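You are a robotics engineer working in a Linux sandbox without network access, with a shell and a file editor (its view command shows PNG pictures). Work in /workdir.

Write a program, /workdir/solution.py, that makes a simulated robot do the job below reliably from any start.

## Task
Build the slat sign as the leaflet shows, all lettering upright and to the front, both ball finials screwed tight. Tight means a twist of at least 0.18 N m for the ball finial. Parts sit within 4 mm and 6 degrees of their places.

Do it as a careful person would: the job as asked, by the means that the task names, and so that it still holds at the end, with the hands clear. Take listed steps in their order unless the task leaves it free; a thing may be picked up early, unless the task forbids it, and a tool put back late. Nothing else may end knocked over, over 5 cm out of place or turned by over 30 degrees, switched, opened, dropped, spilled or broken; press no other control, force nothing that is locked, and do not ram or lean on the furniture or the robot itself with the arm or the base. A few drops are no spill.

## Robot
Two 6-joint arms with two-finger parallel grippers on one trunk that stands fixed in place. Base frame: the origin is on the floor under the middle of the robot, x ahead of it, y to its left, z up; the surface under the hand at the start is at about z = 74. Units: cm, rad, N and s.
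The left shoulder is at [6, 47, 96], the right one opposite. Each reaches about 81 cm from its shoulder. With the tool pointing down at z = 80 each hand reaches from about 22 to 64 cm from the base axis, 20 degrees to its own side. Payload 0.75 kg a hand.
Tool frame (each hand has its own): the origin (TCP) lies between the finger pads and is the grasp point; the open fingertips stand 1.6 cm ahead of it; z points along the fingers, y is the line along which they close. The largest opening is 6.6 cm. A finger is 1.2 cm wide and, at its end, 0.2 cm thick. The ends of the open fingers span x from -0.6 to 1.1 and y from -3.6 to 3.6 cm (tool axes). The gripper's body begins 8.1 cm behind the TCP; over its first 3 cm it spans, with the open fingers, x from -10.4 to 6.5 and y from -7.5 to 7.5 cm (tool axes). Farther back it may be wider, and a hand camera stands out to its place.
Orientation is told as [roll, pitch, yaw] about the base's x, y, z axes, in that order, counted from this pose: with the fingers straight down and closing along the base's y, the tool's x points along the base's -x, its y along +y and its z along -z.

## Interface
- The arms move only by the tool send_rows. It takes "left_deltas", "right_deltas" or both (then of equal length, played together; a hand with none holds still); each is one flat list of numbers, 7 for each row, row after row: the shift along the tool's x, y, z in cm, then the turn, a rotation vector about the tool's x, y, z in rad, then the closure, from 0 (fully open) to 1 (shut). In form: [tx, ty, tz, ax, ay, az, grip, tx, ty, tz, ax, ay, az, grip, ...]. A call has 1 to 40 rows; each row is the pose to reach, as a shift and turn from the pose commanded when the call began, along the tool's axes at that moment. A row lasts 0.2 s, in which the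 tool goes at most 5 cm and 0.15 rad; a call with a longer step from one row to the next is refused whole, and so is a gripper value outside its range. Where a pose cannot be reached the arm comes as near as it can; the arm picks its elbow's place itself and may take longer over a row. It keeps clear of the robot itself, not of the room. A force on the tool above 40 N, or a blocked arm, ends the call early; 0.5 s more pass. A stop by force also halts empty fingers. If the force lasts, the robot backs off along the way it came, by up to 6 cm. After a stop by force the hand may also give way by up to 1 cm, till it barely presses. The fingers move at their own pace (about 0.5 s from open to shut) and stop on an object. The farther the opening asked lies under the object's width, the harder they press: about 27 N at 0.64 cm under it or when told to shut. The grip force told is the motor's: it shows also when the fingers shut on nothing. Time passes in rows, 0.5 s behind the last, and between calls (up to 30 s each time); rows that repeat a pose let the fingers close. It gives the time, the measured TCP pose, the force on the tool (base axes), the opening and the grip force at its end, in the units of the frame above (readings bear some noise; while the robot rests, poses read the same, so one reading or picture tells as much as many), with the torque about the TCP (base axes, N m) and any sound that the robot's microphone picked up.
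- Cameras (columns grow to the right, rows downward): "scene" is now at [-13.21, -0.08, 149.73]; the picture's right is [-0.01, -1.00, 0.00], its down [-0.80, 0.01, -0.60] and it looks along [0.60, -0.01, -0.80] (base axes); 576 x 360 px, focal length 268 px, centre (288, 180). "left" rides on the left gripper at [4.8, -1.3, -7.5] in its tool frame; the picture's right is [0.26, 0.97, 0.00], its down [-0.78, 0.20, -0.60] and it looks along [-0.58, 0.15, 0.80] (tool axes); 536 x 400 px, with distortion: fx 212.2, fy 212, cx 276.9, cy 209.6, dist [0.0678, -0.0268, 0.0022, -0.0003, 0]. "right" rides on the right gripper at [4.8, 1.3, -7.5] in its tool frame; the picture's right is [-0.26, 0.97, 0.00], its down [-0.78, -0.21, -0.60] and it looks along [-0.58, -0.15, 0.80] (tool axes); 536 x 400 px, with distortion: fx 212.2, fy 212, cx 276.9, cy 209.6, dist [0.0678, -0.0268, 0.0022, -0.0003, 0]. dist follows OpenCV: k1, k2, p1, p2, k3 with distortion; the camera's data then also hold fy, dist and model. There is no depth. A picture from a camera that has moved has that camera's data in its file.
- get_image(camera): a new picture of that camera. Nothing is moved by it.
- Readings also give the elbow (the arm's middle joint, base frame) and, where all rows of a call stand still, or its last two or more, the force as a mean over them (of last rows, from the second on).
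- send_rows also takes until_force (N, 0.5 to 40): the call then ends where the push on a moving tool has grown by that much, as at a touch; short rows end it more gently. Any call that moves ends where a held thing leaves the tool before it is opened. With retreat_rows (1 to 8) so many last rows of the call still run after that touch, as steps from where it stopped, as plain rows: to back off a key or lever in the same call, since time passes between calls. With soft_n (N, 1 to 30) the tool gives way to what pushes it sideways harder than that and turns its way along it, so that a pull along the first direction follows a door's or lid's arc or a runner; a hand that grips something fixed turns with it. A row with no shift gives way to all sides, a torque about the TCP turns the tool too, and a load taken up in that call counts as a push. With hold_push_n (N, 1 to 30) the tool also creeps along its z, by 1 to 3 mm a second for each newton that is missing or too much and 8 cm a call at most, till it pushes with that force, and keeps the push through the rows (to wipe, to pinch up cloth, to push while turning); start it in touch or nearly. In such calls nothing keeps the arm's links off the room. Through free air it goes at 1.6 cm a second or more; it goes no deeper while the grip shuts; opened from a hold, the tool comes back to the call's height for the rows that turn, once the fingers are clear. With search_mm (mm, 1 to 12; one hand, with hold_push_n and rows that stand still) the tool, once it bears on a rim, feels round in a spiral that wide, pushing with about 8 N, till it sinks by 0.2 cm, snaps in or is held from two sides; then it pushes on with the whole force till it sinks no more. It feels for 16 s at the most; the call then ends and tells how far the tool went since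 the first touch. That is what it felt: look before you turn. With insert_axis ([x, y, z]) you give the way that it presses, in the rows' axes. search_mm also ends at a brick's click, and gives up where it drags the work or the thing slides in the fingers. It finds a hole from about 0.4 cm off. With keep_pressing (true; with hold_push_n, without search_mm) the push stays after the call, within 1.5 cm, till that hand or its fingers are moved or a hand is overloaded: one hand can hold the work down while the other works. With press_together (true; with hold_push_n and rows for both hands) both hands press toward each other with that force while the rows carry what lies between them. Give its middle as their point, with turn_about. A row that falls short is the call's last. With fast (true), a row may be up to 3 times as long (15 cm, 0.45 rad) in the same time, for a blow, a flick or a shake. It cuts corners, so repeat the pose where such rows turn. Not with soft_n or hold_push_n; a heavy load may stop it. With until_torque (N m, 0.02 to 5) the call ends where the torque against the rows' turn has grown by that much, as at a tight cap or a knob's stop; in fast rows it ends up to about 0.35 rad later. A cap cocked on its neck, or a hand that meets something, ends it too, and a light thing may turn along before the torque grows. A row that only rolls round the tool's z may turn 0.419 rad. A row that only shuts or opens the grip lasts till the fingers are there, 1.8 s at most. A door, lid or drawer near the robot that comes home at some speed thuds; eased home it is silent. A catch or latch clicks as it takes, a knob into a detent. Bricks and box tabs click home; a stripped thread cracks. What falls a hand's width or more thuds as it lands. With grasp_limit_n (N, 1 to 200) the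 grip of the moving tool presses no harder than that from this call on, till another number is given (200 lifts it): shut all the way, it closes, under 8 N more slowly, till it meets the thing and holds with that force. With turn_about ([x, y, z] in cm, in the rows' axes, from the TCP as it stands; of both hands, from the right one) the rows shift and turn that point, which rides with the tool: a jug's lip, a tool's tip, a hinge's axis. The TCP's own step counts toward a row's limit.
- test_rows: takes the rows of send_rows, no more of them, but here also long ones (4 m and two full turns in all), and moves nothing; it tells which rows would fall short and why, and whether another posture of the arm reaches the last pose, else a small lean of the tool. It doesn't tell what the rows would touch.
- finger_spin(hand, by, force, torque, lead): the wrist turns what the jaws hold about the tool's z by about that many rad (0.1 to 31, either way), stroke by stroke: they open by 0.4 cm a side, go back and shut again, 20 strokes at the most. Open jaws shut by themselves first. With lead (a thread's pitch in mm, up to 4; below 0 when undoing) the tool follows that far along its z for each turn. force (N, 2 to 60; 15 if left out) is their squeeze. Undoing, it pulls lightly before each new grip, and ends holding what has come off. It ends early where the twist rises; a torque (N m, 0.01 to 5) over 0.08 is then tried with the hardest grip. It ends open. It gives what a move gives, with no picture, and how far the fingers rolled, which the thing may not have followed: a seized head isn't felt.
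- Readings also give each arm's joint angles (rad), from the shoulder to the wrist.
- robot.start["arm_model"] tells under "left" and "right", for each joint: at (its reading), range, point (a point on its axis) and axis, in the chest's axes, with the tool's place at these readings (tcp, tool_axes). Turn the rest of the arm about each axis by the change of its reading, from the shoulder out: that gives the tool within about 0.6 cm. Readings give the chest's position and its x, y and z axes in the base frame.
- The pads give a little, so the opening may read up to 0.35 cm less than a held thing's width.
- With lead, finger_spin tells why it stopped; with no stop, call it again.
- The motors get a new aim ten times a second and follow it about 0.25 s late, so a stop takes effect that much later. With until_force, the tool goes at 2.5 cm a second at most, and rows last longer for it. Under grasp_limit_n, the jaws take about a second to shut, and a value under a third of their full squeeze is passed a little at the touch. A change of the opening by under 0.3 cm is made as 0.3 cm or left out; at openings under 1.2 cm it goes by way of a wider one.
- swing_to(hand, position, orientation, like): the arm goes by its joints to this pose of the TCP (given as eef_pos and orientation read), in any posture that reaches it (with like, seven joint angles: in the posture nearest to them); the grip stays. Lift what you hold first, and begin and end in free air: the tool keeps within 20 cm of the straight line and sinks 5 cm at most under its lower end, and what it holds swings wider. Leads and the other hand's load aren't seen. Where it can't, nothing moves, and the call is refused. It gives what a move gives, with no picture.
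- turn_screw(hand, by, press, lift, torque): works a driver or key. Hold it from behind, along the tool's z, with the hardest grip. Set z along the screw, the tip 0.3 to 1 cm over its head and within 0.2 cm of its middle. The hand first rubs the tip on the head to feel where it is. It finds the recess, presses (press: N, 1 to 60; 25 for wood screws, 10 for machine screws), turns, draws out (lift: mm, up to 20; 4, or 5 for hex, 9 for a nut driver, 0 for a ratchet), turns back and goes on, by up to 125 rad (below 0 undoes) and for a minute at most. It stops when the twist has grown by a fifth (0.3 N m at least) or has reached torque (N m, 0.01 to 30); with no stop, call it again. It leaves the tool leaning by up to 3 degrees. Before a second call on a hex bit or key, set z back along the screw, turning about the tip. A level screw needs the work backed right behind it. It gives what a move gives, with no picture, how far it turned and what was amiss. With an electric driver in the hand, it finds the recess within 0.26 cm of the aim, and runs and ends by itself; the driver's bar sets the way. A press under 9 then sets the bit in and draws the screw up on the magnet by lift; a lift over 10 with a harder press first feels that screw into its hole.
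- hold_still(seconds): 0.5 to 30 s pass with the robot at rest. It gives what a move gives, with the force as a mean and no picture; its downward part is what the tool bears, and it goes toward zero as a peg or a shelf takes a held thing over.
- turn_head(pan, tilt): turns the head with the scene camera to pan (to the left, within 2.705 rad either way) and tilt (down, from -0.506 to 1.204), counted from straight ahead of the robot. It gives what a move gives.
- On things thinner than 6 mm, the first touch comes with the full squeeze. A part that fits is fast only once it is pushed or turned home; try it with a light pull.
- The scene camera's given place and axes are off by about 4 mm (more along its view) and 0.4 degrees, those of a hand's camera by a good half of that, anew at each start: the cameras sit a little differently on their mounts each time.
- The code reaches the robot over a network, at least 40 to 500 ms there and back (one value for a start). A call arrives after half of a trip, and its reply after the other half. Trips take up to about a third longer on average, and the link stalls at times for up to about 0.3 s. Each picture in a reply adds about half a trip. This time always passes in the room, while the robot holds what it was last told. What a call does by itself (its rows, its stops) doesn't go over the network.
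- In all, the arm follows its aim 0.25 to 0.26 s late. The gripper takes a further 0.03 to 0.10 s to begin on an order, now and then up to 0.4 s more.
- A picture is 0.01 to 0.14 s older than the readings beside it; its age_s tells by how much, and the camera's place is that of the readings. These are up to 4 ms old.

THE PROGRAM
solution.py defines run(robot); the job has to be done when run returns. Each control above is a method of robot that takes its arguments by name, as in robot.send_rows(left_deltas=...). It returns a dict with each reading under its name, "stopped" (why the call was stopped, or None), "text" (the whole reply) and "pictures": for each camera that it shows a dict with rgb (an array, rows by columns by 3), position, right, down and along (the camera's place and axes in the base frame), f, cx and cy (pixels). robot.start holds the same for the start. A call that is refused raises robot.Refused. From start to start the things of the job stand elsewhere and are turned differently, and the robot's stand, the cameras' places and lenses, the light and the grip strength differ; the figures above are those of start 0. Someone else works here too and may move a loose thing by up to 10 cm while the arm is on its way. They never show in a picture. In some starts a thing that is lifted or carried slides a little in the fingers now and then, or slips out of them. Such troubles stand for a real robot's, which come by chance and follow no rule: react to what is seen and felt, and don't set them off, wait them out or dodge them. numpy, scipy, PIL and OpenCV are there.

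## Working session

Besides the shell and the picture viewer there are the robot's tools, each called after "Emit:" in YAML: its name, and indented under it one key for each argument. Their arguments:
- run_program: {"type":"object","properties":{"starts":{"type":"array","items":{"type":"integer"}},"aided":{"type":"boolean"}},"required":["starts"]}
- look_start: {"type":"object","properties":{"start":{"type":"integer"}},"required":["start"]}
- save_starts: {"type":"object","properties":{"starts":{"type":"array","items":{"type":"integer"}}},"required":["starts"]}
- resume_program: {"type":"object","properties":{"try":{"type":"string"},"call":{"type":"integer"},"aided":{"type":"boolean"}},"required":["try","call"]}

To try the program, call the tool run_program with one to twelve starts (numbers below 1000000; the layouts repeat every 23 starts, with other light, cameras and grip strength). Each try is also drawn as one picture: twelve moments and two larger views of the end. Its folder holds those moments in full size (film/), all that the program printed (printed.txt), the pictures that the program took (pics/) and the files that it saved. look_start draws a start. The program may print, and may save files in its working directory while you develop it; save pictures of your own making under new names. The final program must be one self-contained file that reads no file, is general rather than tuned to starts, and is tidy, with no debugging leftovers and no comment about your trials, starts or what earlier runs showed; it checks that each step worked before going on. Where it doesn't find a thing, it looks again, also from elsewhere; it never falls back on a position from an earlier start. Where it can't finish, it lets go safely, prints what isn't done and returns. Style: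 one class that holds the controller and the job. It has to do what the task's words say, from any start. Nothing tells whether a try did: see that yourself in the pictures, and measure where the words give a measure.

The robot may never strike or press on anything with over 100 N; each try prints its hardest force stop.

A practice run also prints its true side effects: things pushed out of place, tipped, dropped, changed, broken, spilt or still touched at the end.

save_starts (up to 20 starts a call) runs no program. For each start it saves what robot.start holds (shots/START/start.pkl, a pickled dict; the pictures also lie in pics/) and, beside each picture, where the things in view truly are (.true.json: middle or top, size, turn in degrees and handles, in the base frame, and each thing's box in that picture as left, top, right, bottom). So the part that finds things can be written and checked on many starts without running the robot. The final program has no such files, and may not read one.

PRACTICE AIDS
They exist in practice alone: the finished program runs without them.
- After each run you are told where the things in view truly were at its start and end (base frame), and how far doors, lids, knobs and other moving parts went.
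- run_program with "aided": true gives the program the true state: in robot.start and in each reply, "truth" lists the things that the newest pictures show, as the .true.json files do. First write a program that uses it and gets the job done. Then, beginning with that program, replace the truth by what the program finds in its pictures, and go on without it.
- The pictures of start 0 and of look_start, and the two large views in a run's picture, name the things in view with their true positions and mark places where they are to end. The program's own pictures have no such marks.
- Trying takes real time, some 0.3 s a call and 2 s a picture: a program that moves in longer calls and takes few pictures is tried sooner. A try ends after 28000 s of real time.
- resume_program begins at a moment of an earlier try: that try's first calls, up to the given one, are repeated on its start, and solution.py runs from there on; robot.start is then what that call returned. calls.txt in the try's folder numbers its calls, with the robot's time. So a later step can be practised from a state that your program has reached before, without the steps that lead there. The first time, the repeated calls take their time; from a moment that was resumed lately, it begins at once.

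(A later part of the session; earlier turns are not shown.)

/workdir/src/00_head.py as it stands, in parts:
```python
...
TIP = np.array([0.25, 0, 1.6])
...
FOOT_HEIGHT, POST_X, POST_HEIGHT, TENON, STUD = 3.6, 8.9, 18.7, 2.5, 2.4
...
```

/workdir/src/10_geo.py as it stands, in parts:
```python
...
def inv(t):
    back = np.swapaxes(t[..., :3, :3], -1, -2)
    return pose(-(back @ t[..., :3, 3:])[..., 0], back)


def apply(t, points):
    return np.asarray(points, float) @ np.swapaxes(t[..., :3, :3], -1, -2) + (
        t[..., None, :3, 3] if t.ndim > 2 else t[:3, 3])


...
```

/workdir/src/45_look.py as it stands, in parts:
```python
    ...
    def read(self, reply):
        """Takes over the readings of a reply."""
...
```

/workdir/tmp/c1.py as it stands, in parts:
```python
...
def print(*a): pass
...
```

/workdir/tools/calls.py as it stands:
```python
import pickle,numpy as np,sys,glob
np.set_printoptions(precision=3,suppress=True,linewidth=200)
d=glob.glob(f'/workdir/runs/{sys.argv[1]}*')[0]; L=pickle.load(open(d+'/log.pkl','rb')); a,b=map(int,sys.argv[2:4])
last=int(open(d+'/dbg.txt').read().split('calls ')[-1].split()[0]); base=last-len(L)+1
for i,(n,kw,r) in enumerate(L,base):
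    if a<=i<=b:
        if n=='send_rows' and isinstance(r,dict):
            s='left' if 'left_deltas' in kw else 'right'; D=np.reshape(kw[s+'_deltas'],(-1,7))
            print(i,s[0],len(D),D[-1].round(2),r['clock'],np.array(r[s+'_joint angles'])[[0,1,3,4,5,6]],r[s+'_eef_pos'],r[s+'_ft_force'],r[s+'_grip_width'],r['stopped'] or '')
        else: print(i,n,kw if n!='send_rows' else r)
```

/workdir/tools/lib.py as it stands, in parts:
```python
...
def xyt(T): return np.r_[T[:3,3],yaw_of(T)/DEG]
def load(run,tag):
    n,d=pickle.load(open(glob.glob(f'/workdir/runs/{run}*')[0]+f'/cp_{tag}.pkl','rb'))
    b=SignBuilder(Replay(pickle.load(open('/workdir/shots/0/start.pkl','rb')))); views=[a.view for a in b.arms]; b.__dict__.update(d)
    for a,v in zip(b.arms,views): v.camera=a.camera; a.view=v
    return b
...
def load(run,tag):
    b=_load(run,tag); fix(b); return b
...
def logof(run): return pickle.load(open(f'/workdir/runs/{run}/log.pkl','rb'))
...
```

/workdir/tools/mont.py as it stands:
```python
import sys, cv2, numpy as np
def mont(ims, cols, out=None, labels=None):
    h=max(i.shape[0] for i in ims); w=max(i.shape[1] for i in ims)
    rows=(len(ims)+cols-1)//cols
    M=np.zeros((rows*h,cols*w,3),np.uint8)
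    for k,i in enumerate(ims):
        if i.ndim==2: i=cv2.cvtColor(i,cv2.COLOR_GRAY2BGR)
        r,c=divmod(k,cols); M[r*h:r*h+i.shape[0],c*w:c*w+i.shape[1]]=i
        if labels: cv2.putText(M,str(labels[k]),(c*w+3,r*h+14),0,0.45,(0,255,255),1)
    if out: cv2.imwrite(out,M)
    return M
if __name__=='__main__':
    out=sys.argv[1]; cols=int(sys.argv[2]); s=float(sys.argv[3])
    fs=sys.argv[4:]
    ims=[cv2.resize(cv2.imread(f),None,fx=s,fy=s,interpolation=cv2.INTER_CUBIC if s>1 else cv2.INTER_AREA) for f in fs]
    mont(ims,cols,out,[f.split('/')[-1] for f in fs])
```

```bash
cd /workdir && grep -v option runs/060_start157/dbg.txt | cut -c1-200 | sed -n '/checkpoint haul/,/trouble548/p'; grep -c haul runs/060_start157/dbg.txt
```

```text
== checkpoint haul call 226 cpu 51 MB 336
foot [ 24.33  -3.13  74.   -90.18]
plan post left [ 0.    0.7  10.   -1.7   1.7   0.79] 3.491
# 232 near post 11 (2, array([0.74, 0.97]), array([ 96, 220]))
# 235 near post 4.5 (2, array([0.74, 0.97]), array([110, 146]))
take post left short [-0.07 -0.08 -0.04] width 2.31 32.4
# 243 held 2.31 [ 0.22 -0.02  1.64  0.01 -0.02 -0.  ] (1, array([0.8]), array([79]))
# 246 seen 1 [[-0.44, 0.12, 6.0]] [2.7  3.12 2.61] (0, array([0.91, 0.  ]), array([77,  0]))
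vantage [1.08 1.37] [0, 120, 40, 90, 18]
# 251 seen 2 [[-0.43, 0.37, 6.17]] [0.85 0.51 0.9 ] (5, array([0.76, 0.67]), array([184, 132]))
# 261 seen 1 [[-0.0, -0.03, 2.94]] [1.15 0.89 1.09] (0, array([0.89, 0.  ]), array([68,  0]))
# 263 seen 2 [[0.01, -0.01, 2.96]] [0.68 0.39 0.86] (1, array([0.84, 0.65]), array([224, 110]))
vantage [0.86 1.09] [0, 140, 40, 180, 18]
# 266 seen 2 [[0.02, -0.02, 2.94]] [0.5  0.35 0.62] (1, array([0.84, 0.92]), array([121, 251]))
# 268 seen 1 [[0.04, -0.05, 2.92]] [0.5  0.36 0.62] (0, array([0.88, 0.  ]), array([69,  0]))
# 270 seen 2 [[0.03, -0.05, 2.92]] [0.43 0.32 0.53] (4, array([0.82, 0.92]), array([121, 253]))
# 280 seen 1 [[-0.02, 0.09, 2.91]] [0.6  0.53 0.65] (0, array([0.9, 0. ]), array([69,  0]))
# 282 seen 2 [[-0.01, 0.09, 2.95]] [0.43 0.37 0.54] (0, array([0.8 , 0.92]), array([114, 256]))
# 289 seen 1 [[-0.01, 0.01, 2.92]] [0.69 0.64 0.7 ] (0, array([0.88, 0.  ]), array([69,  0]))
# 291 seen 2 [[0.02, 0.02, 2.95]] [0.44 0.42 0.55] (0, array([0.81, 0.92]), array([109, 257]))
   path [-0.02  0.07  0.02] [1.2, -1.4, 1.1]
# 294 seen 2 [[0.07, 0.05, 1.45]] [0.57 0.63 0.87] (1, array([0.9 , 0.94]), array([120, 241]))
in 1 [1.05]
down [-0.2, -0.7, 4.9] [[0.14, 0.1, 0.21]]
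push [0.6, -1.8, 12.5] [[0.18, 0.19, 0.13]]
# 299 seen 2 [[0.04, -0.01, 0.09]] [0.49 1.54 1.77] (2, array([0.85, 0.76]), array([68, 26]))
home [[0.04, -0.0, 0.09]]
vantage [0.42 0.45] [1, 240, 55, 0, 18]
after [ 0.02  0.03  0.01 -0.07  0.15 -0.16]
== checkpoint 1 call 305 cpu 65 MB 336
plan post left [-0.49 -0.49 12.    2.01  0.83 -1.54] 11.407
# 311 near post 11 (2, array([0.94]), array([290]))
# 314 near post 4.5 (1, array([0.93]), array([288]))
take post left short [-0.03 -0.07 -0.21] width 3.27 31.8
# 322 held 3.27 [ 0.11  0.04  1.53 -0.04 -0.04 -0.  ] (8, array([0.87]), array([268]))
# 326 seen 1 [[0.17, -0.32, 5.88]] [2.19 2.63 1.58] (0, array([0.89, 0.  ]), array([272,   0]))
vantage [0.88 1.13] [1, 80, 40, 90, 18]
# 330 seen 2 [[0.34, -0.29, 5.55]] [0.62 0.37 0.68] (2, array([0.79, 0.81]), array([ 86, 160]))
   suspect ['grasp'] [267   0] [0.71 0.  ] [0.82 0.  ] [array([ 0.07, -0.  ,  0.01, -0.  , -0.03,  0.  ])]
# 340 seen 1 [[-0.33, -0.23, 2.9]] [1.49 1.49 1.31] (1, array([0.82, 0.  ]), array([270,   0]))
# 342 seen 2 [[-0.25, -0.11, 2.9]] [0.58 0.3  0.73] (1, array([0.82, 0.81]), array([ 90, 153]))
# 352 seen 1 [[-0.17, 0.08, 3.02]] [1.21 1.17 1.12] (1, array([0.85, 0.  ]), array([270,   0]))
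# 354 seen 2 [[-0.16, 0.1, 3.0]] [0.58 0.29 0.71] (1, array([0.84, 0.82]), array([ 79, 151]))
# 364 seen 1 [[-0.03, 0.13, 2.95]] [1.05 0.99 1.01] (0, array([0.87, 0.  ]), array([270,   0]))
# 366 seen 2 [[-0.05, 0.11, 2.95]] [0.52 0.27 0.69] (1, array([0.81, 0.82]), array([ 85, 149]))
# 374 seen 1 [[-0.02, -0.04, 3.0]] [0.97 0.9  0.94] (0, array([0.88, 0.  ]), array([270,   0]))
# 376 seen 2 [[-0.04, -0.05, 3.01]] [0.5  0.26 0.65] (0, array([0.82, 0.83]), array([ 95, 152]))
vantage [0.7  0.86] [0, 120, 40, 90, 18]
# 379 seen 2 [[-0.12, -0.13, 3.13]] [0.31 0.23 0.45] (1, array([0.79, 0.65]), array([140, 150]))
# 389 seen 1 [[-0.03, -0.06, 3.01]] [0.94 0.93 0.88] (0, array([0.87, 0.  ]), array([270,   0]))
# 391 seen 2 [[0.0, -0.07, 3.01]] [0.42 0.33 0.58] (1, array([0.81, 0.68]), array([142, 150]))
# 401 seen 1 [[0.02, 0.01, 2.89]] [0.77 0.74 0.78] (0, array([0.86, 0.  ]), array([272,   0]))
# 403 seen 2 [[-0.01, -0.03, 2.92]] [0.39 0.32 0.58] (1, array([0.82, 0.67]), array([142, 151]))
   path [-0.15  0.34 -1.08] [-0.8, 3.1, 7.6]
# 406 seen 2 [[-0.12, 0.12, 2.6]] [0.62 0.44 0.82] (1, array([0.86, 0.66]), array([134, 149]))
in 1 [-0.1]
vantage [0.86 1.08] [0, 160, 40, 180, 18]
# 410 seen 2 [[0.32, 0.4, 3.88]] [0.41 0.56 0.67] (5, array([0.76, 0.91]), array([ 71, 221]))
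# 420 seen 1 [[-0.12, 0.12, 3.0]] [1.16 1.18 1.09] (2, array([0.81, 0.  ]), array([269,   0]))
# 422 seen 2 [[-0.14, 0.01, 2.95]] [0.4  0.54 0.69] (2, array([0.85, 0.94]), array([ 86, 208]))
# 432 seen 0 [[-0.0, -0.1, 2.97]] [1.06 1.09 1.03] (1, array([0.35, 0.  ]), array([273,   0]))
   suspect ['grasp'] [ 78 213] [0.47 0.92] [0.75 0.91] [array([ 0.21, -0.  , -0.12, -0.  , -0.01, -0.  ])]
# 434 seen 2 [[-0.04, -0.03, 2.86]] [0.5  0.9  1.17] (1, array([0.52, 0.92]), array([ 81, 212]))
   path [-0.32  0.22 -0.88] [-0.7, 1.0, 6.3]
   suspect ['grasp'] [ 86 200] [0.43 0.95] [0.55 0.94] [array([-0.9 ,  0.03,  0.26, -0.02, -0.02,  0.01])]
# 437 seen 2 [[-0.38, -0.85, 3.15]] [0.5  0.87 1.12] (4, array([0.56, 0.95]), array([ 95, 199]))
in 2 [-0.65]
vantage [0.83 1.14] [0, 100, 40, 90, 18]
# 441 seen 1 [[0.05, -0.4, 4.2]] [0.89 1.13 1.31] (13, array([0.33, 0.68]), array([ 69, 153]))
# 444 seen 1 [[-0.04, -0.46, 4.44]] [0.9  1.14 1.31] (14, array([0.27, 0.7 ]), array([135, 157]))
# 447 seen 1 [[-0.13, -0.51, 4.63]] [0.92 1.15 1.32] (5, array([0.16, 0.83]), array([108, 140]))
# 450 seen 1 [[-0.17, -0.54, 4.79]] [0.92 1.15 1.32] (3, array([0.16, 0.87]), array([116, 197]))
vantage [0.84 1.16] [0, 80, 40, 90, 18]
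# 453 seen 1 [[-0.19, -0.57, 4.94]] [0.93 1.16 1.33] (3, array([0.21, 0.76]), array([ 88, 159]))
# 456 seen 1 [[-0.21, -0.59, 4.99]] [0.94 1.16 1.33] (12, array([0.33, 0.69]), array([ 68, 157]))
# 459 seen 1 [[-0.21, -0.6, 5.03]] [0.94 1.16 1.33] (4, array([0.22, 0.72]), array([ 79, 166]))
# 462 seen 1 [[-0.2, -0.61, 5.07]] [0.94 1.17 1.34] (11, array([0.35, 0.81]), array([194, 175]))
# 462 TROUBLE the post and its place do not show
== checkpoint trouble462 call 462 cpu 122 MB 336
# 473 sought foot [24.39 -3.07 74.    0.   -0.   -1.57] None
# 478 seen 0 [[0.05, 0.13, 6.32]] [3.62 3.78 2.32] (15, array([0.34, 0.  ]), array([243,   0]))
vantage [1.12 1.55] [1, 100, 40, 90, 18]
# 482 seen 2 [[-0.38, -0.65, 6.39]] [1.36 0.6  1.36] (7, array([0.53, 0.69]), array([ 56, 165]))
# 492 seen 0 [[-0.15, -0.2, 3.3]] [1.57 1.07 1.5 ] (8, array([0.23, 0.  ]), array([245,   0]))
   suspect ['grasp'] [ 66 150] [0.55 0.74] [0.63 0.75] [array([ 0.67, -0.01,  0.32, -0.01,  0.01,  0.  ])]
# 494 seen 2 [[-0.18, -0.17, 2.63]] [1.28 0.52 1.87] (1, array([0.65, 0.75]), array([ 66, 143]))
# 504 seen 0 [[0.28, 0.27, 2.61]] [1.45 0.95 1.98] (3, array([0.17, 0.  ]), array([248,   0]))
# 506 seen 2 [[0.3, 0.26, 2.6]] [1.3  0.51 1.81] (1, array([0.55, 0.74]), array([ 59, 151]))
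# 516 seen 0 [[0.16, 0.02, 2.62]] [1.53 1.09 1.96] (2, array([0.17, 0.  ]), array([241,   0]))
   suspect ['grasp'] [ 59 153] [0.57 0.75] [0.64 0.76] [array([ 0.16,  0.  ,  0.05,  0.  , -0.01, -0.  ])]
# 518 seen 2 [[-0.09, -0.09, 2.58]] [1.37 0.48 1.87] (2, array([0.63, 0.75]), array([ 66, 150]))
# 522 seen 0 [[0.05, 0.01, 2.82]] [1.51 0.95 1.99] (1, array([0.18, 0.  ]), array([236,   0]))
   suspect ['grasp'] [ 66 153] [0.54 0.77] [0.65 0.76] [array([ 0.38,  0.  ,  0.14, -0.  , -0.  , -0.  ])]
# 524 seen 2 [[-0.09, -0.07, 2.53]] [1.39 0.46 1.97] (1, array([0.64, 0.77]), array([ 66, 143]))
vantage [0.78 1.03] [0, 160, 40, 90, 18]
# 527 seen 1 [[-0.15, -0.21, 2.67]] [1.39 0.48 1.97] (1, array([0.2 , 0.88]), array([144, 196]))
# 530 seen 1 [[-0.16, -0.23, 2.73]] [1.39 0.49 1.97] (1, array([0.19, 0.9 ]), array([138, 190]))
# 533 seen 1 [[-0.16, -0.26, 2.78]] [1.4  0.52 1.97] (1, array([0.17, 0.87]), array([ 51, 261]))
# 536 seen 1 [[-0.14, -0.28, 2.79]] [1.4  0.54 1.97] (1, array([0.26, 0.94]), array([ 84, 195]))
vantage [0.8  1.01] [1, 160, 40, 90, 18]
# 539 seen 1 [[-0.16, -0.32, 2.83]] [1.41 0.57 1.98] (0, array([0.19, 0.9 ]), array([144, 190]))
# 542 seen 1 [[-0.2, -0.32, 2.88]] [1.41 0.59 1.98] (2, array([0.18, 0.87]), array([ 53, 258]))
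# 545 seen 1 [[-0.22, -0.31, 2.9]] [1.42 0.61 1.99] (5, array([0.25, 0.82]), array([154, 249]))
# 548 seen 1 [[-0.22, -0.34, 2.9]] [1.42 0.62 1.99] (6, array([0.27, 0.82]), array([156, 249]))
# 548 TROUBLE the post and its place do not show
== checkpoint trouble548 call 548 cpu 178 MB 336
21
```

```bash
cd /workdir && python tools/mont.py tmp/m.jpg 3 0.5 runs/060_start149/v0093.jpg runs/060_start149/v0096.jpg runs/060_start149/v0102.jpg runs/060_start149/v0110.jpg runs/060_start149/v0114.jpg runs/060_start149/v0005.jpg; ls runs/060_start149/film; ls runs/060_start150/v03[4-9]*.jpg runs/060_start150/v04*.jpg
```

```text
00_0s.png
01_28s.png
02_52s.png
03_84s.png
04_115s.png
05_144s.png
06_187s.png
07_225s.png
08_304s.png
09_381s.png
10_451s.png
11_532s.png
runs/060_start150/v0342.jpg
runs/060_start150/v0348.jpg
runs/060_start150/v0351.jpg
runs/060_start150/v0359.jpg
runs/060_start150/v0362.jpg
runs/060_start150/v0367.jpg
runs/060_start150/v0371.jpg
runs/060_start150/v0373.jpg
runs/060_start150/v0379.jpg
runs/060_start150/v0385.jpg
runs/060_start150/v0390.jpg
runs/060_start150/v0393.jpg
runs/060_start150/v0396.jpg
runs/060_start150/v0400.jpg
runs/060_start150/v0410.jpg
runs/060_start150/v0414.jpg
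runs/060_start150/v0418.jpg
runs/060_start150/v0423.jpg
runs/060_start150/v0428.jpg
runs/060_start150/v0438.jpg
runs/060_start150/v0448.jpg
runs/060_start150/v0458.jpg
runs/060_start150/v0462.jpg
runs/060_start150/v0466.jpg
runs/060_start150/v0475.jpg
runs/060_start150/v0485.jpg
runs/060_start150/v0489.jpg
runs/060_start150/v0493.jpg
```

View /workdir/tmp/m.jpg

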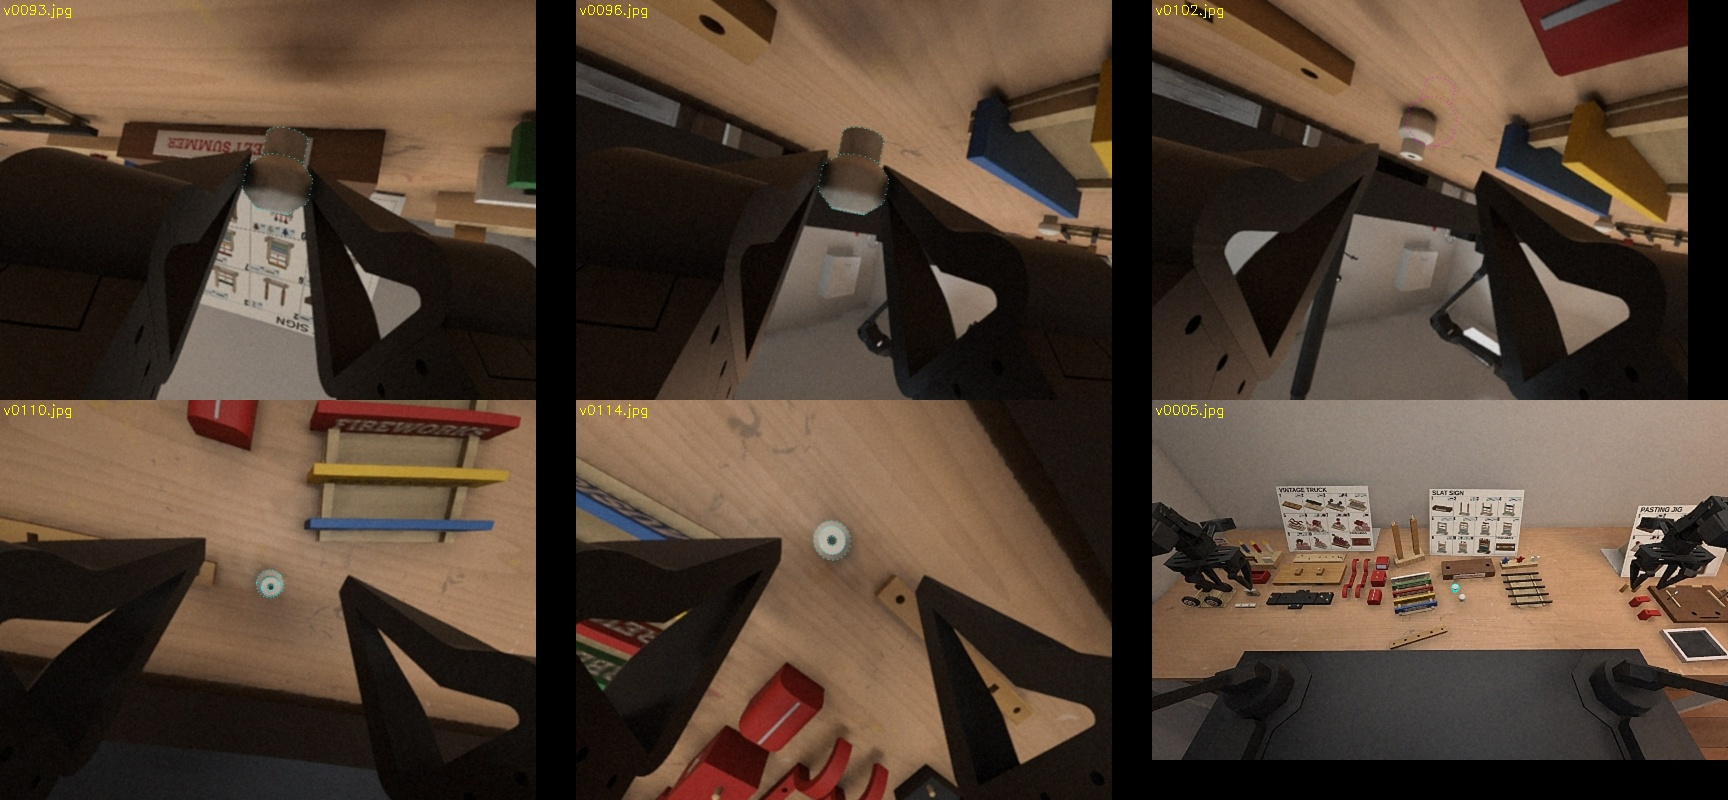

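```bash
cd /workdir && R=runs/060_start150; python tools/mont.py tmp/m.jpg 3 0.55 $R/v0373.jpg $R/v0379.jpg $R/v0385.jpg $R/v0390.jpg $R/v0393.jpg $R/v0396.jpg; python tools/calls.py 060_start150 373 390
```

```text
373 get_image {'camera': 'right'}
374 l 10 [1.17 0.51 2.22 0.   0.   0.   1.  ] 777.4 [ 1.016  0.41   1.223  0.269  1.208 -0.667] [29.87, -0.93, 100.92] [-1.1, 0.0, 1.6] 0.68 
375 l 5 [-0.16 -0.52  1.17  0.    0.    0.    1.  ] 779.0 [ 1.021  0.417  1.237  0.269  1.18  -0.665] [29.83, -1.26, 100.2] [1.4, 0.7, 1.6] 0.68 
376 l 5 [ 0.59  0.41 -1.21  0.    0.    0.    1.  ] 780.6 [ 1.014  0.417  1.243  0.272  1.197 -0.674] [29.86, -0.76, 99.82] [4.1, -7.4, 0.6] 0.68 
377 l 7 [0.62 0.17 1.81 0.   0.   0.   1.  ] 782.6 [ 1.012  0.417  1.29   0.281  1.143 -0.689] [29.91, -0.79, 98.56] [2.2, -5.3, 1.8] 0.68 
378 hold_still {'seconds': 0.5}
379 get_image {'camera': 'right'}
380 r 31 [33.26 -4.24 -5.89 -1.01  0.94  0.39  0.  ] 792.8 [ 0.937 -0.489  2.143 -0.449  1.808  0.086] [21.62, -39.97, 105.72] [0.4, 1.8, -1.1] 6.59 
381 r 30 [ 6.47 -9.42  4.65 -0.54 -0.13  0.78  0.  ] 799.4 [-0.3   -0.595  2.07   0.04   1.632 -0.333] [24.07, -51.78, 107.1] [0.5, 1.0, -2.2] 6.59 
382 l 12 [ 3.77 -0.04 10.34 -0.    0.07 -0.01  1.  ] 802.4 [ 1.031  0.538  1.422  0.269  0.915 -0.714] [29.97, -1.22, 88.6] [-0.4, 0.6, 6.3] 0.68 
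383 l 4 [-0.4   0.22  0.27  0.    0.    0.    1.  ] 803.8 [ 1.031  0.555  1.407  0.264  0.929 -0.712] [30.04, -1.3, 88.06] [-3.1, 8.8, 5.5] 0.68 
384 hold_still {'seconds': 0.5}
385 get_image {'camera': 'left'}
386 l 2 [0.   0.   0.   0.   0.   0.   0.61] 807.7 [ 1.031  0.557  1.405  0.267  0.932 -0.712] [29.99, -1.3, 88.03] [0.5, -0.6, -0.4] 2.59 
387 l 9 [-2.09 -0.01 -5.83  0.    0.    0.    0.61] 810.1 [ 1.033  0.525  1.295  0.232  1.093 -0.658] [30.08, -1.42, 92.58] [-1.1, 1.7, -2.3] 2.59 
388 l 24 [-0.47 -5.29  8.84 -0.89 -0.28 -1.4   0.61] 816.4 [ 1.473  0.794  1.171 -0.766  1.262  1.756] [24.34, -5.06, 86.25] [-0.5, -1.2, 2.4] 2.59 
389 hold_still {'seconds': 0.5}
390 get_image {'camera': 'left'}
```

View /workdir/tmp/m.jpg

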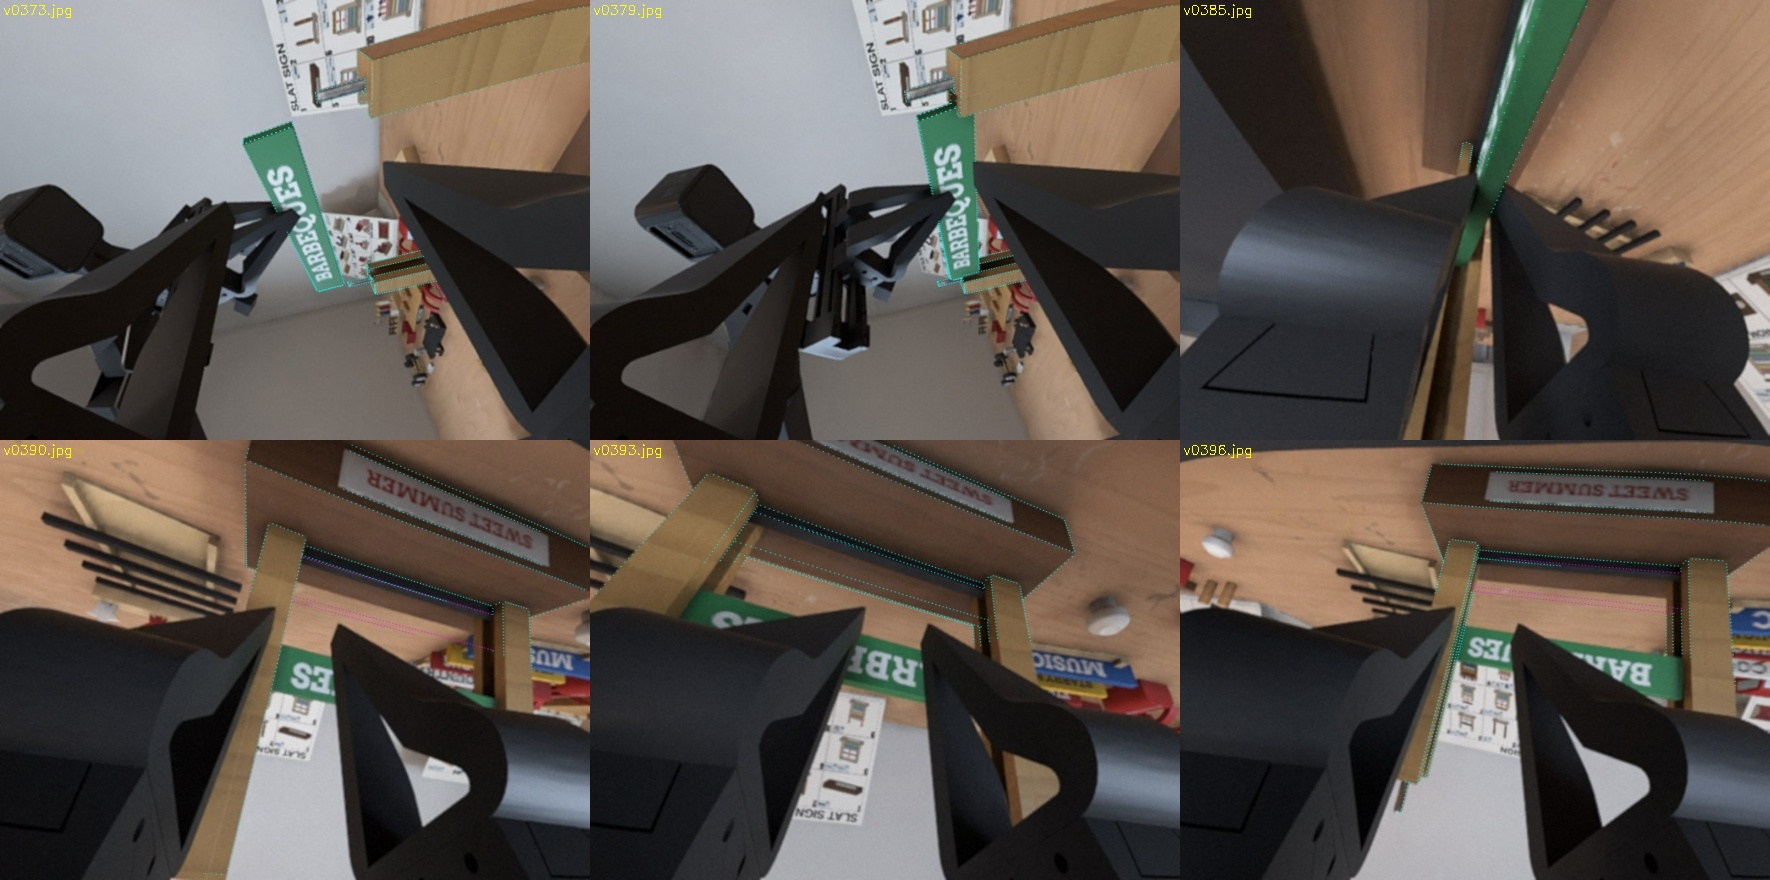

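```bash
cd /workdir && cat > tmp/z.py <<'E'
import cv2,numpy as np,sys
R='runs/060_start150/'
def crop(n,cx,cy,w,h,s):
    im=cv2.imread(R+f'v{n:04d}.jpg'); c=im[max(cy-h,0):cy+h,max(cx-w,0):cx+w]; return cv2.resize(c,(2*w*s,2*h*s),interpolation=cv2.INTER_CUBIC)
a=[crop(373,680,490,100,80,3),crop(379,680,490,100,80,3),crop(379,660,180,100,80,3)]
b=[crop(385,500,420,100,80,3),crop(396,880,420,100,80,3),crop(393,730,420,100,80,3)]
cv2.imwrite('tmp/m.jpg',np.vstack([np.hstack(a),np.hstack(b)]))
E
python tmp/z.py; grep -v option runs/060_start150/dbg.txt | cut -c1-200 | sed -n '/checkpoint 2 /,/checkpoint 3 /p'
```

```text
== checkpoint 2 call 293 cpu 82 MB 324
plan spacer right [3.   0.   0.15 0.   2.88 0.  ] 30.447
# 299 near spacer 11 (1, array([0.9 , 0.7 , 0.92, 0.97, 0.97]), array([ 41,  78, 110, 101, 110]))
# 302 near spacer 4.5 (1, array([0.85, 0.81, 0.93, 0.94, 0.74]), array([55, 75, 69, 71, 34]))
take spacer right short [-0.08  0.14 -0.01] width 0.68 32.7
# 310 held 0.68 [ 0.25 -0.    1.58  0.   -0.    0.  ] (0, array([0.68]), array([42]))
# 313 seen 2 [[-0.04, 0.21, 24.94], [-0.1, 0.18, 26.33]] [2.46 1.16 1.57] (2, array([0.73, 0.75, 0.  ]), array([37, 34,  0]))
vantage [2.33 2.8 ] [1, 340, 70, 180, 18]
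# 318 seen 3 [[0.06, 0.26, 24.95], [0.0, 0.28, 26.29]] [0.47 0.97 0.51] (2, array([0.93, 0.74, 0.65]), array([ 57, 160, 162]))
# 323 seen 2 [[0.04, 0.0, 21.7], [0.0, -0.01, 22.83]] [0.87 0.81 0.88] (0, array([0.71, 0.74, 0.  ]), array([33, 28,  0]))
# 325 seen 3 [[0.09, 0.03, 21.71], [0.05, -0.02, 22.84]] [0.44 0.84 0.41] (1, array([0.67, 0.71, 0.66]), array([139, 159, 161]))
   path [ 0.01 -0.05 -0.1 ] [5.0, 7.7, 1.1]
   path [ 0.02 -0.09 -0.01] [3.5, 3.4, 1.7]
   path [ 0.09 -0.03  0.17] [4.5, 8.6, 0.8]
   path [ 0.02 -0.01 -0.02] [2.2, 5.8, 0.9]
# 331 seen 3 [[-0.22, -0.05, 16.59], [-0.26, 0.07, 17.74]] [1.74 1.21 0.62] (2, array([0.65, 0.72, 0.67]), array([115, 159, 155]))
in 0 [2.11 0.96]
down [0.7, 0.5, 1.4] [[-0.02, -0.03, 0.21], [-0.02, 0.02, 0.22]]
# 337 seen 2 [[-0.03, -0.02, 9.45], [-0.03, 0.03, 9.52]] [2.29 0.79 1.22] (0, array([0.86, 0.47, 0.  ]), array([45,  9,  0]))
home [[-0.03, -0.02, 0.15], [-0.03, 0.03, 0.22]]
vantage [1.42 1.5 ] [2, 140, 70, 0, 14]
   suspect ['hand', 'hand', 'foot'] [182 205   4 110] [0.69 0.78 0.05 0.95] [0.77 0.77 0.06 0.95] [array([-0.,  0.,  0., -0.,  0.,  0.]), array([-0.03, -0.01, -0.01,  0.  ,  0.01, -0.  ]), array([-0.0
after [-0.   -0.04  0.01 -0.15 -0.14 -0.04]
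== checkpoint 3 call 342 cpu 102 MB 324
```

View /workdir/tmp/m.jpg

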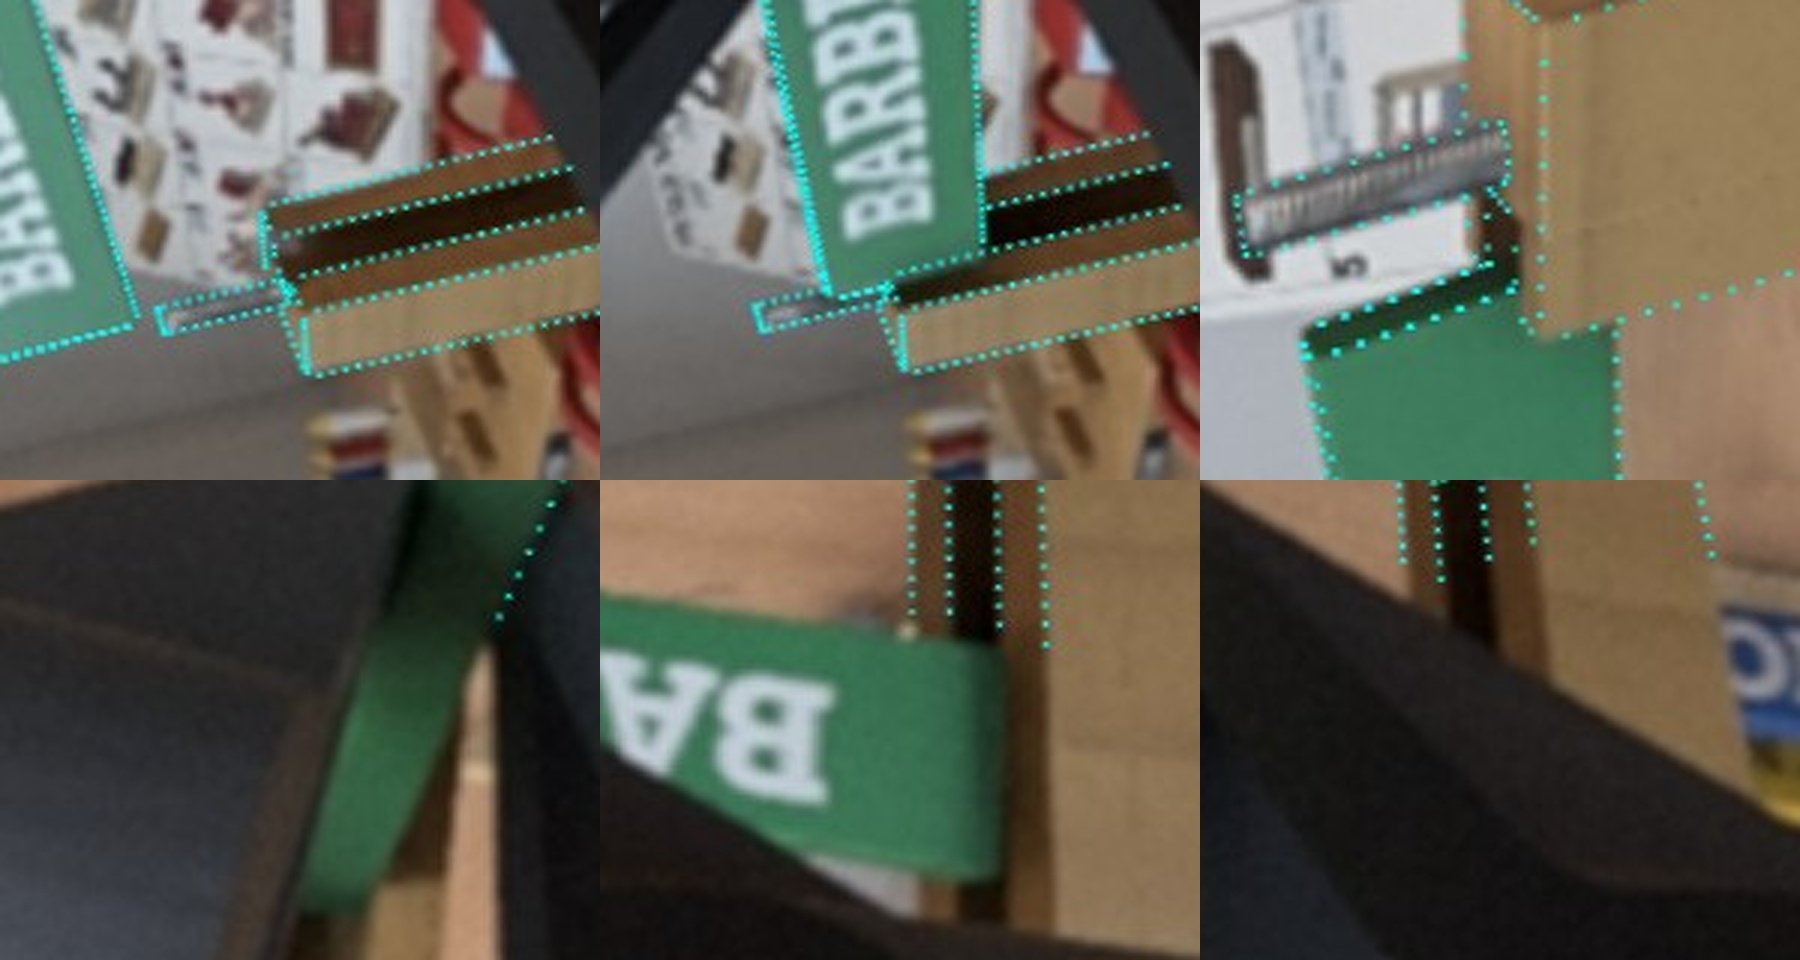

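```bash
cd /workdir && sed -n 1,60p tools/lib.py | cut -c1-200; cat tools/replay.py | cut -c1-220
```

```text
import sys,pickle,json,glob,time,os; sys.path.insert(0,'/workdir/tools')
from mont import mont
exec(compile(''.join(open(f).read() for f in sorted(glob.glob('/workdir/src/*.py'))),'solution','exec'))
np.set_printoptions(precision=2,suppress=True,linewidth=200)
def survey(s):
    return pickle.load(open(glob.glob(f'/workdir/runs/00[89]_start{s}')[0]+'/log.pkl','rb'))
def truthpose(t): return upright(t['centre'][0],t['centre'][1],t['foot_top_z'][0],t['yaw']*DEG)
class Replay:
    Refused=KeyError
    def n(s): return 0
    def __init__(s,start): s.start=start; s.pic=None
    def get_image(s,camera): return {'pictures':{camera:s.pic}}
def overlay(b,v,nodes,s=2,crop=None,flip=False,col=(255,255,0)):
    im=cv2.resize(v.rgb[:,:,::-1].astype(np.uint8),None,fx=s,fy=s,interpolation=cv2.INTER_CUBIC)
    nodes=[n for n in nodes if len(n.shape.edges) and all(l.known for l in lineage(n))]
    m=marks_of(v,nodes,b.blockers())
    if len(m.owner):
        for p in trace(v,m)[0]: cv2.circle(im,tuple((((p+.5)*s-.5)*16).astype(int)),6,col,-1,cv2.LINE_AA,4)
    if crop is not None:
        x0,y0,x1,y1=[int(c*s) for c in crop]; im=im[max(y0,0):y1,max(x0,0):x1]
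    return im[::-1,::-1].copy() if flip else im
def wire(b,v,nodes,im,s=1,col=(0,255,0)):
    for n in nodes:
        P=n.shape.points
        for k in range(0,len(P)-7,8):
            B=apply(n.world,P[k:k+8])
            for i,j in [(0,1),(0,2),(0,4),(1,3),(1,5),(2,3),(2,6),(3,7),(4,5),(4,6),(5,7),(6,7)]:
                px,ok=project(v,np.linspace(B[i],B[j],30))
                for a,c,o in zip(px,px[1:],ok&np.roll(ok,-1)):
                    if o: cv2.line(im,tuple((((a+.5)*s-.5)*16).astype(int)),tuple((((c+.5)*s-.5)*16).astype(int)),col,1,cv2.LINE_AA,4)
    return im
def from_survey(s):
    L=survey(s); st=dict(L[0]['last']); s0=pickle.load(open('/workdir/shots/0/start.pkl','rb'))
    R=Replay(s0); b=SignBuilder(R); b.read(L[0]['last']); R.pic=L[0]['pic']
    return b,b.picture(),L[0]['reply']['truth']

def topview(b,title='',sc=3.0,extra=()):
    im=np.full((int(72*sc),int(104*sc),3),255,np.uint8)
    P=lambda p:np.c_[(50-p[:,1])*sc,(84-p[:,0])*sc].astype(np.int32)
    for sd in(1,-1): cv2.circle(im,tuple(P(np.array([[6,47*sd]]))[0]),int(55*sc),(220,220,220))
    cv2.line(im,*map(tuple,P(np.array([[18.5,60],[18.5,-60]]))),(0,0,0))
    for n in b.things(but=[b.table,b.nodes[index(b.table,b.nodes)+1],b.surroundings,*b.left.body,*b.right.body]):
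        col={'foot':(0,60,140),'cross rail':(0,160,220),'finial':(255,0,255)}.get(n.name,(120,120,120))
        cv2.polylines(im,[cv2.convexHull(P(apply(n.world,n.shape.points)))],True,col,1,cv2.LINE_AA)
    cv2.line(im,*map(tuple,P(apply(b.foot.world,[[-7,-4.3,0],[7,-4.3,0]]))),(0,0,255),2)
    for T in extra: cv2.polylines(im,[cv2.convexHull(P(apply(T,b.foot.shape.points)))],True,(0,180,0),1,cv2.LINE_AA); cv2.line(im,*map(tuple,P(apply(T,[[-7,-4.3,0],[7,-4.3,0]]))),(0,100,0),1)
    cv2.putText(im,str(title),(2,12),0,.45,(0,0,0)); return im
def layout(k):
    K=pickle.load(open('/workdir/tmp/layouts.pkl','rb'))[k]
    b=SignBuilder(Replay(pickle.load(open('/workdir/shots/0/start.pkl','rb'))))
    for name,T in K.items():
        n=b.finials[int(name[1])] if name in('f0','f1') else getattr(b,name,None)
        if n is not None and T is not None and np.ndim(T)==2 and T[2,3]>1: b.lay(n,T,.5)
    for a in b.arms: a.q=b.posture(a,pose((24,52*a.side,107),DOWN))
    b.surroundings.shape=surroundings_shape(b.slat_rack.world[1,3]+11); b.refresh(); return b,K["s"]
def tile(ims,c):
    ims=ims+[np.full_like(ims[0],255)]*(-len(ims)%c); return np.vstack([np.hstack(ims[i:i+c]) for i in range(0,len(ims),c)])
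def xyt(T): return np.r_[T[:3,3],yaw_of(T)/DEG]
def load(run,tag):
    n,d=pickle.load(open(glob.glob(f'/workdir/runs/{run}*')[0]+f'/cp_{tag}.pkl','rb'))
"""replay.py RUN [LAST]: replays a whole-try run offline with its own code, and stores the state before each observe in snaps/RUN.pkl"""
import sys,pickle,os,numpy as np,cv2,zlib,tempfile
run=sys.argv[1]; last=int(sys.argv[2]) if len(sys.argv)>2 else 10**9
d='/workdir/runs/'+run; L=pickle.load(open(d+'/log.pkl','rb')); G={}
os.chdir(tempfile.mkdtemp()); exec(compile(open(d+'/solution.py').read(),'sol','exec'),G)
G['save']=lambda *a:None
class End(Exception): pass
class R:
    replay=True; start=L[0][2]; Refused=RuntimeError; k=0; skips=0; truth={}
    def n(s): return s.k
    def __getattr__(s,name):
        def call(**kw):
            s.k+=1
            if s.k>=len(L) or s.k>last: raise End
            while name=='get_image' and L[s.k][0]=='send_rows': b.read(L[s.k][2]); s.k+=1; s.skips+=1
            if name=='send_rows' and L[s.k][0]=='get_image': s.k-=1; s.skips+=1; return b.reply
            n,k,r=L[s.k]
            if name=='get_image' and kw['camera']!=k['camera']: print('diverged cam',s.k); raise End
            if n!=name: print('diverged',s.k,n,name); raise End
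            r=dict(r)
            if r.get('pictures'): r['pictures']={c:{**p,'rgb':cv2.imdecode(p['rgb'],1)} for c,p in r['pictures'].items()}
            return r
        return call
r=R(); tag=sys.argv[3] if len(sys.argv)>3 else None
b=G['load'](r,run,tag) if tag else G['SignBuilder'](r)
if tag: r.k=r.base; b.reply=L[r.k][2]
S=[]; inner=b.observe
ix=lambda n: None if n is None else [m is n for m in b.nodes].index(True)
def observe(view,nodes,search=True,**kw):
    if search and r.k:
        S.append(dict(call=r.k,pic=L[r.k][2]['pictures'] if L[r.k][0]=='get_image' else None,cam=ix(view.camera),nodes=[ix(n) for n in nodes],
          state=[(n.name,n.rest.copy(),ix(n.parent),n.known,n.colour) for n in b.nodes],cov=zlib.compress(b.cov.tobytes(),1),
          arms=[(a.q.copy(),a.offsets.copy(),a.width,ix(a.held),a.lens) for a in b.arms],lists={k:[ix(n) for n in getattr(b,k)] for k in('slats','stars','finials','built')}))
    return inner(view,nodes,search,**kw)
b.observe=observe
try:
    if not tag: b.work()
    else: b.assemble()
except (End,RuntimeError) as e: print('end',r.k,repr(e))
pickle.dump(S,open(f'/workdir/snaps/{run}.pkl','wb')); print(run,len(S),'skips',r.skips)
```

```bash
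cd /workdir && sed -n 60,100p tools/lib.py | cut -c1-200; cat > tmp/g1.py <<'E'
import sys; sys.path.insert(0,'/workdir/tools')
from lib import *
def rep(run,tag):
    b=load(run,tag); F=inv(b.foot.world)
    tops=sorted([apply(F@p.world,POST_HEIGHT*Z) for p in b.posts],key=lambda p:p[0])
    print(run,tag,'foot',xyt(b.foot.world),'tops',(tops[0]-(-8.9,0,22.3))[:2],(tops[1]-(8.9,0,22.3))[:2]); return b
for t in (2,3,'trouble400'): b=rep('060_start150',t)
L=logof('060_start150')
for k in (377,382,383,386):
    b.read(L[k][2]); print(k,apply(inv(b.foot.world)@b.left.hand.world,TIP))
for s in (151,153,154,155,156,158,159,160,161):
    for t in (4,8): rep(f'060_start{s}',t)
E
python tmp/g1.py
```

```text
    n,d=pickle.load(open(glob.glob(f'/workdir/runs/{run}*')[0]+f'/cp_{tag}.pkl','rb'))
    b=SignBuilder(Replay(pickle.load(open('/workdir/shots/0/start.pkl','rb')))); views=[a.view for a in b.arms]; b.__dict__.update(d)
    for a,v in zip(b.arms,views): v.camera=a.camera; a.view=v
    return b
import zlib
_B=[None]
def snaps(run): return {s['call']:s for s in pickle.load(open(f'/workdir/snaps/{run}.pkl','rb')) if s['pic']}
def restore(s):
    if _B[0] is None: _B[0]=SignBuilder(Replay(pickle.load(open('/workdir/shots/0/start.pkl','rb'))))
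    b=_B[0]; N=b.nodes; g=lambda i:None if i is None else N[i]
    for n,(name,rest,p,known,col) in zip(N,s['state']): n.name,n.rest,n.parent,n.known,n.colour=name,rest.copy(),g(p),known,col
    k=6*len(s['state']); b.cov=np.frombuffer(zlib.decompress(s['cov'])).reshape(k,k).copy()
    for a,(q,o,w,h,lens) in zip(b.arms,s['arms']): a.q,a.offsets,a.width,a.held,a.lens=q.copy(),o.copy(),w,g(h),lens
    for k,v in s['lists'].items(): setattr(b,k,[N[i] for i in v])
    b.refresh(); p,=s['pic'].values()
    return b,view_of({**p,'rgb':cv2.imdecode(p['rgb'],1)},N[s['cam']]),[N[i] for i in s['nodes']]
_load=load
def load(run,tag):
    b=_load(run,tag); fix(b); return b
def fix(b):
    f=SignBuilder(Replay(pickle.load(open('/workdir/shots/0/start.pkl','rb'))))
    for old,new in zip(b.nodes,f.nodes):
        if old.name!='other kits': old.shape=new.shape
        for k,v in new.__dict__.items():
            if k in('holds','probes','stances') or not hasattr(old,k): setattr(old,k,v)
    b.racks=[b.post_rack,b.slat_rack,b.spacer_rack,b.star_rack]
    for a in b.arms: a.hold=getattr(a,'hold',None)
def logof(run): return pickle.load(open(f'/workdir/runs/{run}/log.pkl','rb'))
def dec(r):
    r=dict(r)
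    if r.get('pictures'): r['pictures']={c:{**p,'rgb':cv2.imdecode(p['rgb'],1) if p['rgb'].ndim<3 else p['rgb']} for c,p in r['pictures'].items()}
    return r

def save(*a): pass
060_start150 2 foot [ 29.95   0.97  74.   -93.31] tops [0.03 0.04] [-0.11  0.1 ]
060_start150 3 foot [ 29.96   1.07  74.   -93.38] tops [-0.05  0.04] [0.05 0.04]
060_start150 trouble400 foot [ 30.     0.98  74.   -93.02] tops [-0.48 -0.05] [0.52 0.18]
377 [ 2.85 -0.02 22.9 ]
382 [ 3.23  0.01 12.94]
383 [ 3.29  0.07 12.38]
386 [ 3.28  0.02 12.35]
060_start151 4 foot [ 27.45   0.73  74.   -93.91] tops [-0.07 -0.07] [-0.01 -0.13]
060_start151 8 foot [ 27.48   0.71  74.   -93.68] tops [-0.05  0.05] [ 0.02 -0.01]
060_start153 4 foot [ 29.49  -0.2   74.   -89.53] tops [-0.02  0.08] [0.04 0.05]
060_start153 8 foot [ 29.47  -0.27  74.   -89.5 ] tops [-0.08  0.02] [ 0.05 -0.03]
060_start154 4 foot [ 31.21  -0.28  74.   -87.96] tops [-0.03 -0.09] [0.05 0.05]
060_start154 8 foot [ 31.17  -0.3   74.   -87.73] tops [-0.07 -0.05] [0.08 0.05]
060_start155 4 foot [ 32.52  -1.75  74.   -91.41] tops [-0.06  0.09] [0.06 0.14]
060_start155 8 foot [ 32.52  -1.76  74.   -91.51] tops [-0.1   0.02] [0.07 0.09]
060_start156 4 foot [ 32.03  -0.45  74.   -94.12] tops [-0.03 -0.02] [0.05 0.01]
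060_start156 8 foot [ 31.96  -0.45  74.   -94.26] tops [-0.07  0.  ] [0.09 0.06]
060_start158 4 foot [ 31.21  -1.17  74.   -87.08] tops [-0.06  0.  ] [0.06 0.05]
060_start158 8 foot [ 31.16  -1.09  74.   -86.94] tops [ 0.02 -0.04] [0.06 0.06]
060_start159 4 foot [ 32.56   1.28  74.   -88.27] tops [-0.03  0.01] [ 0.08 -0.09]
060_start159 8 foot [ 32.56   1.25  74.   -87.95] tops [-0.01 -0.02] [ 0.1  -0.07]
060_start160 4 foot [ 32.45  -0.51  74.   -88.35] tops [-0.01 -0.07] [ 0.04 -0.01]
060_start160 8 foot [ 32.42  -0.53  74.   -88.28] tops [-0.06 -0.02] [ 0.08 -0.05]
060_start161 4 foot [ 29.21  -1.95  74.   -83.27] tops [-0.05  0.09] [0.12 0.07]
060_start161 8 foot [ 29.29  -1.99  74.   -83.3 ] tops [-0.08  0.04] [ 0.04 -0.  ]
```

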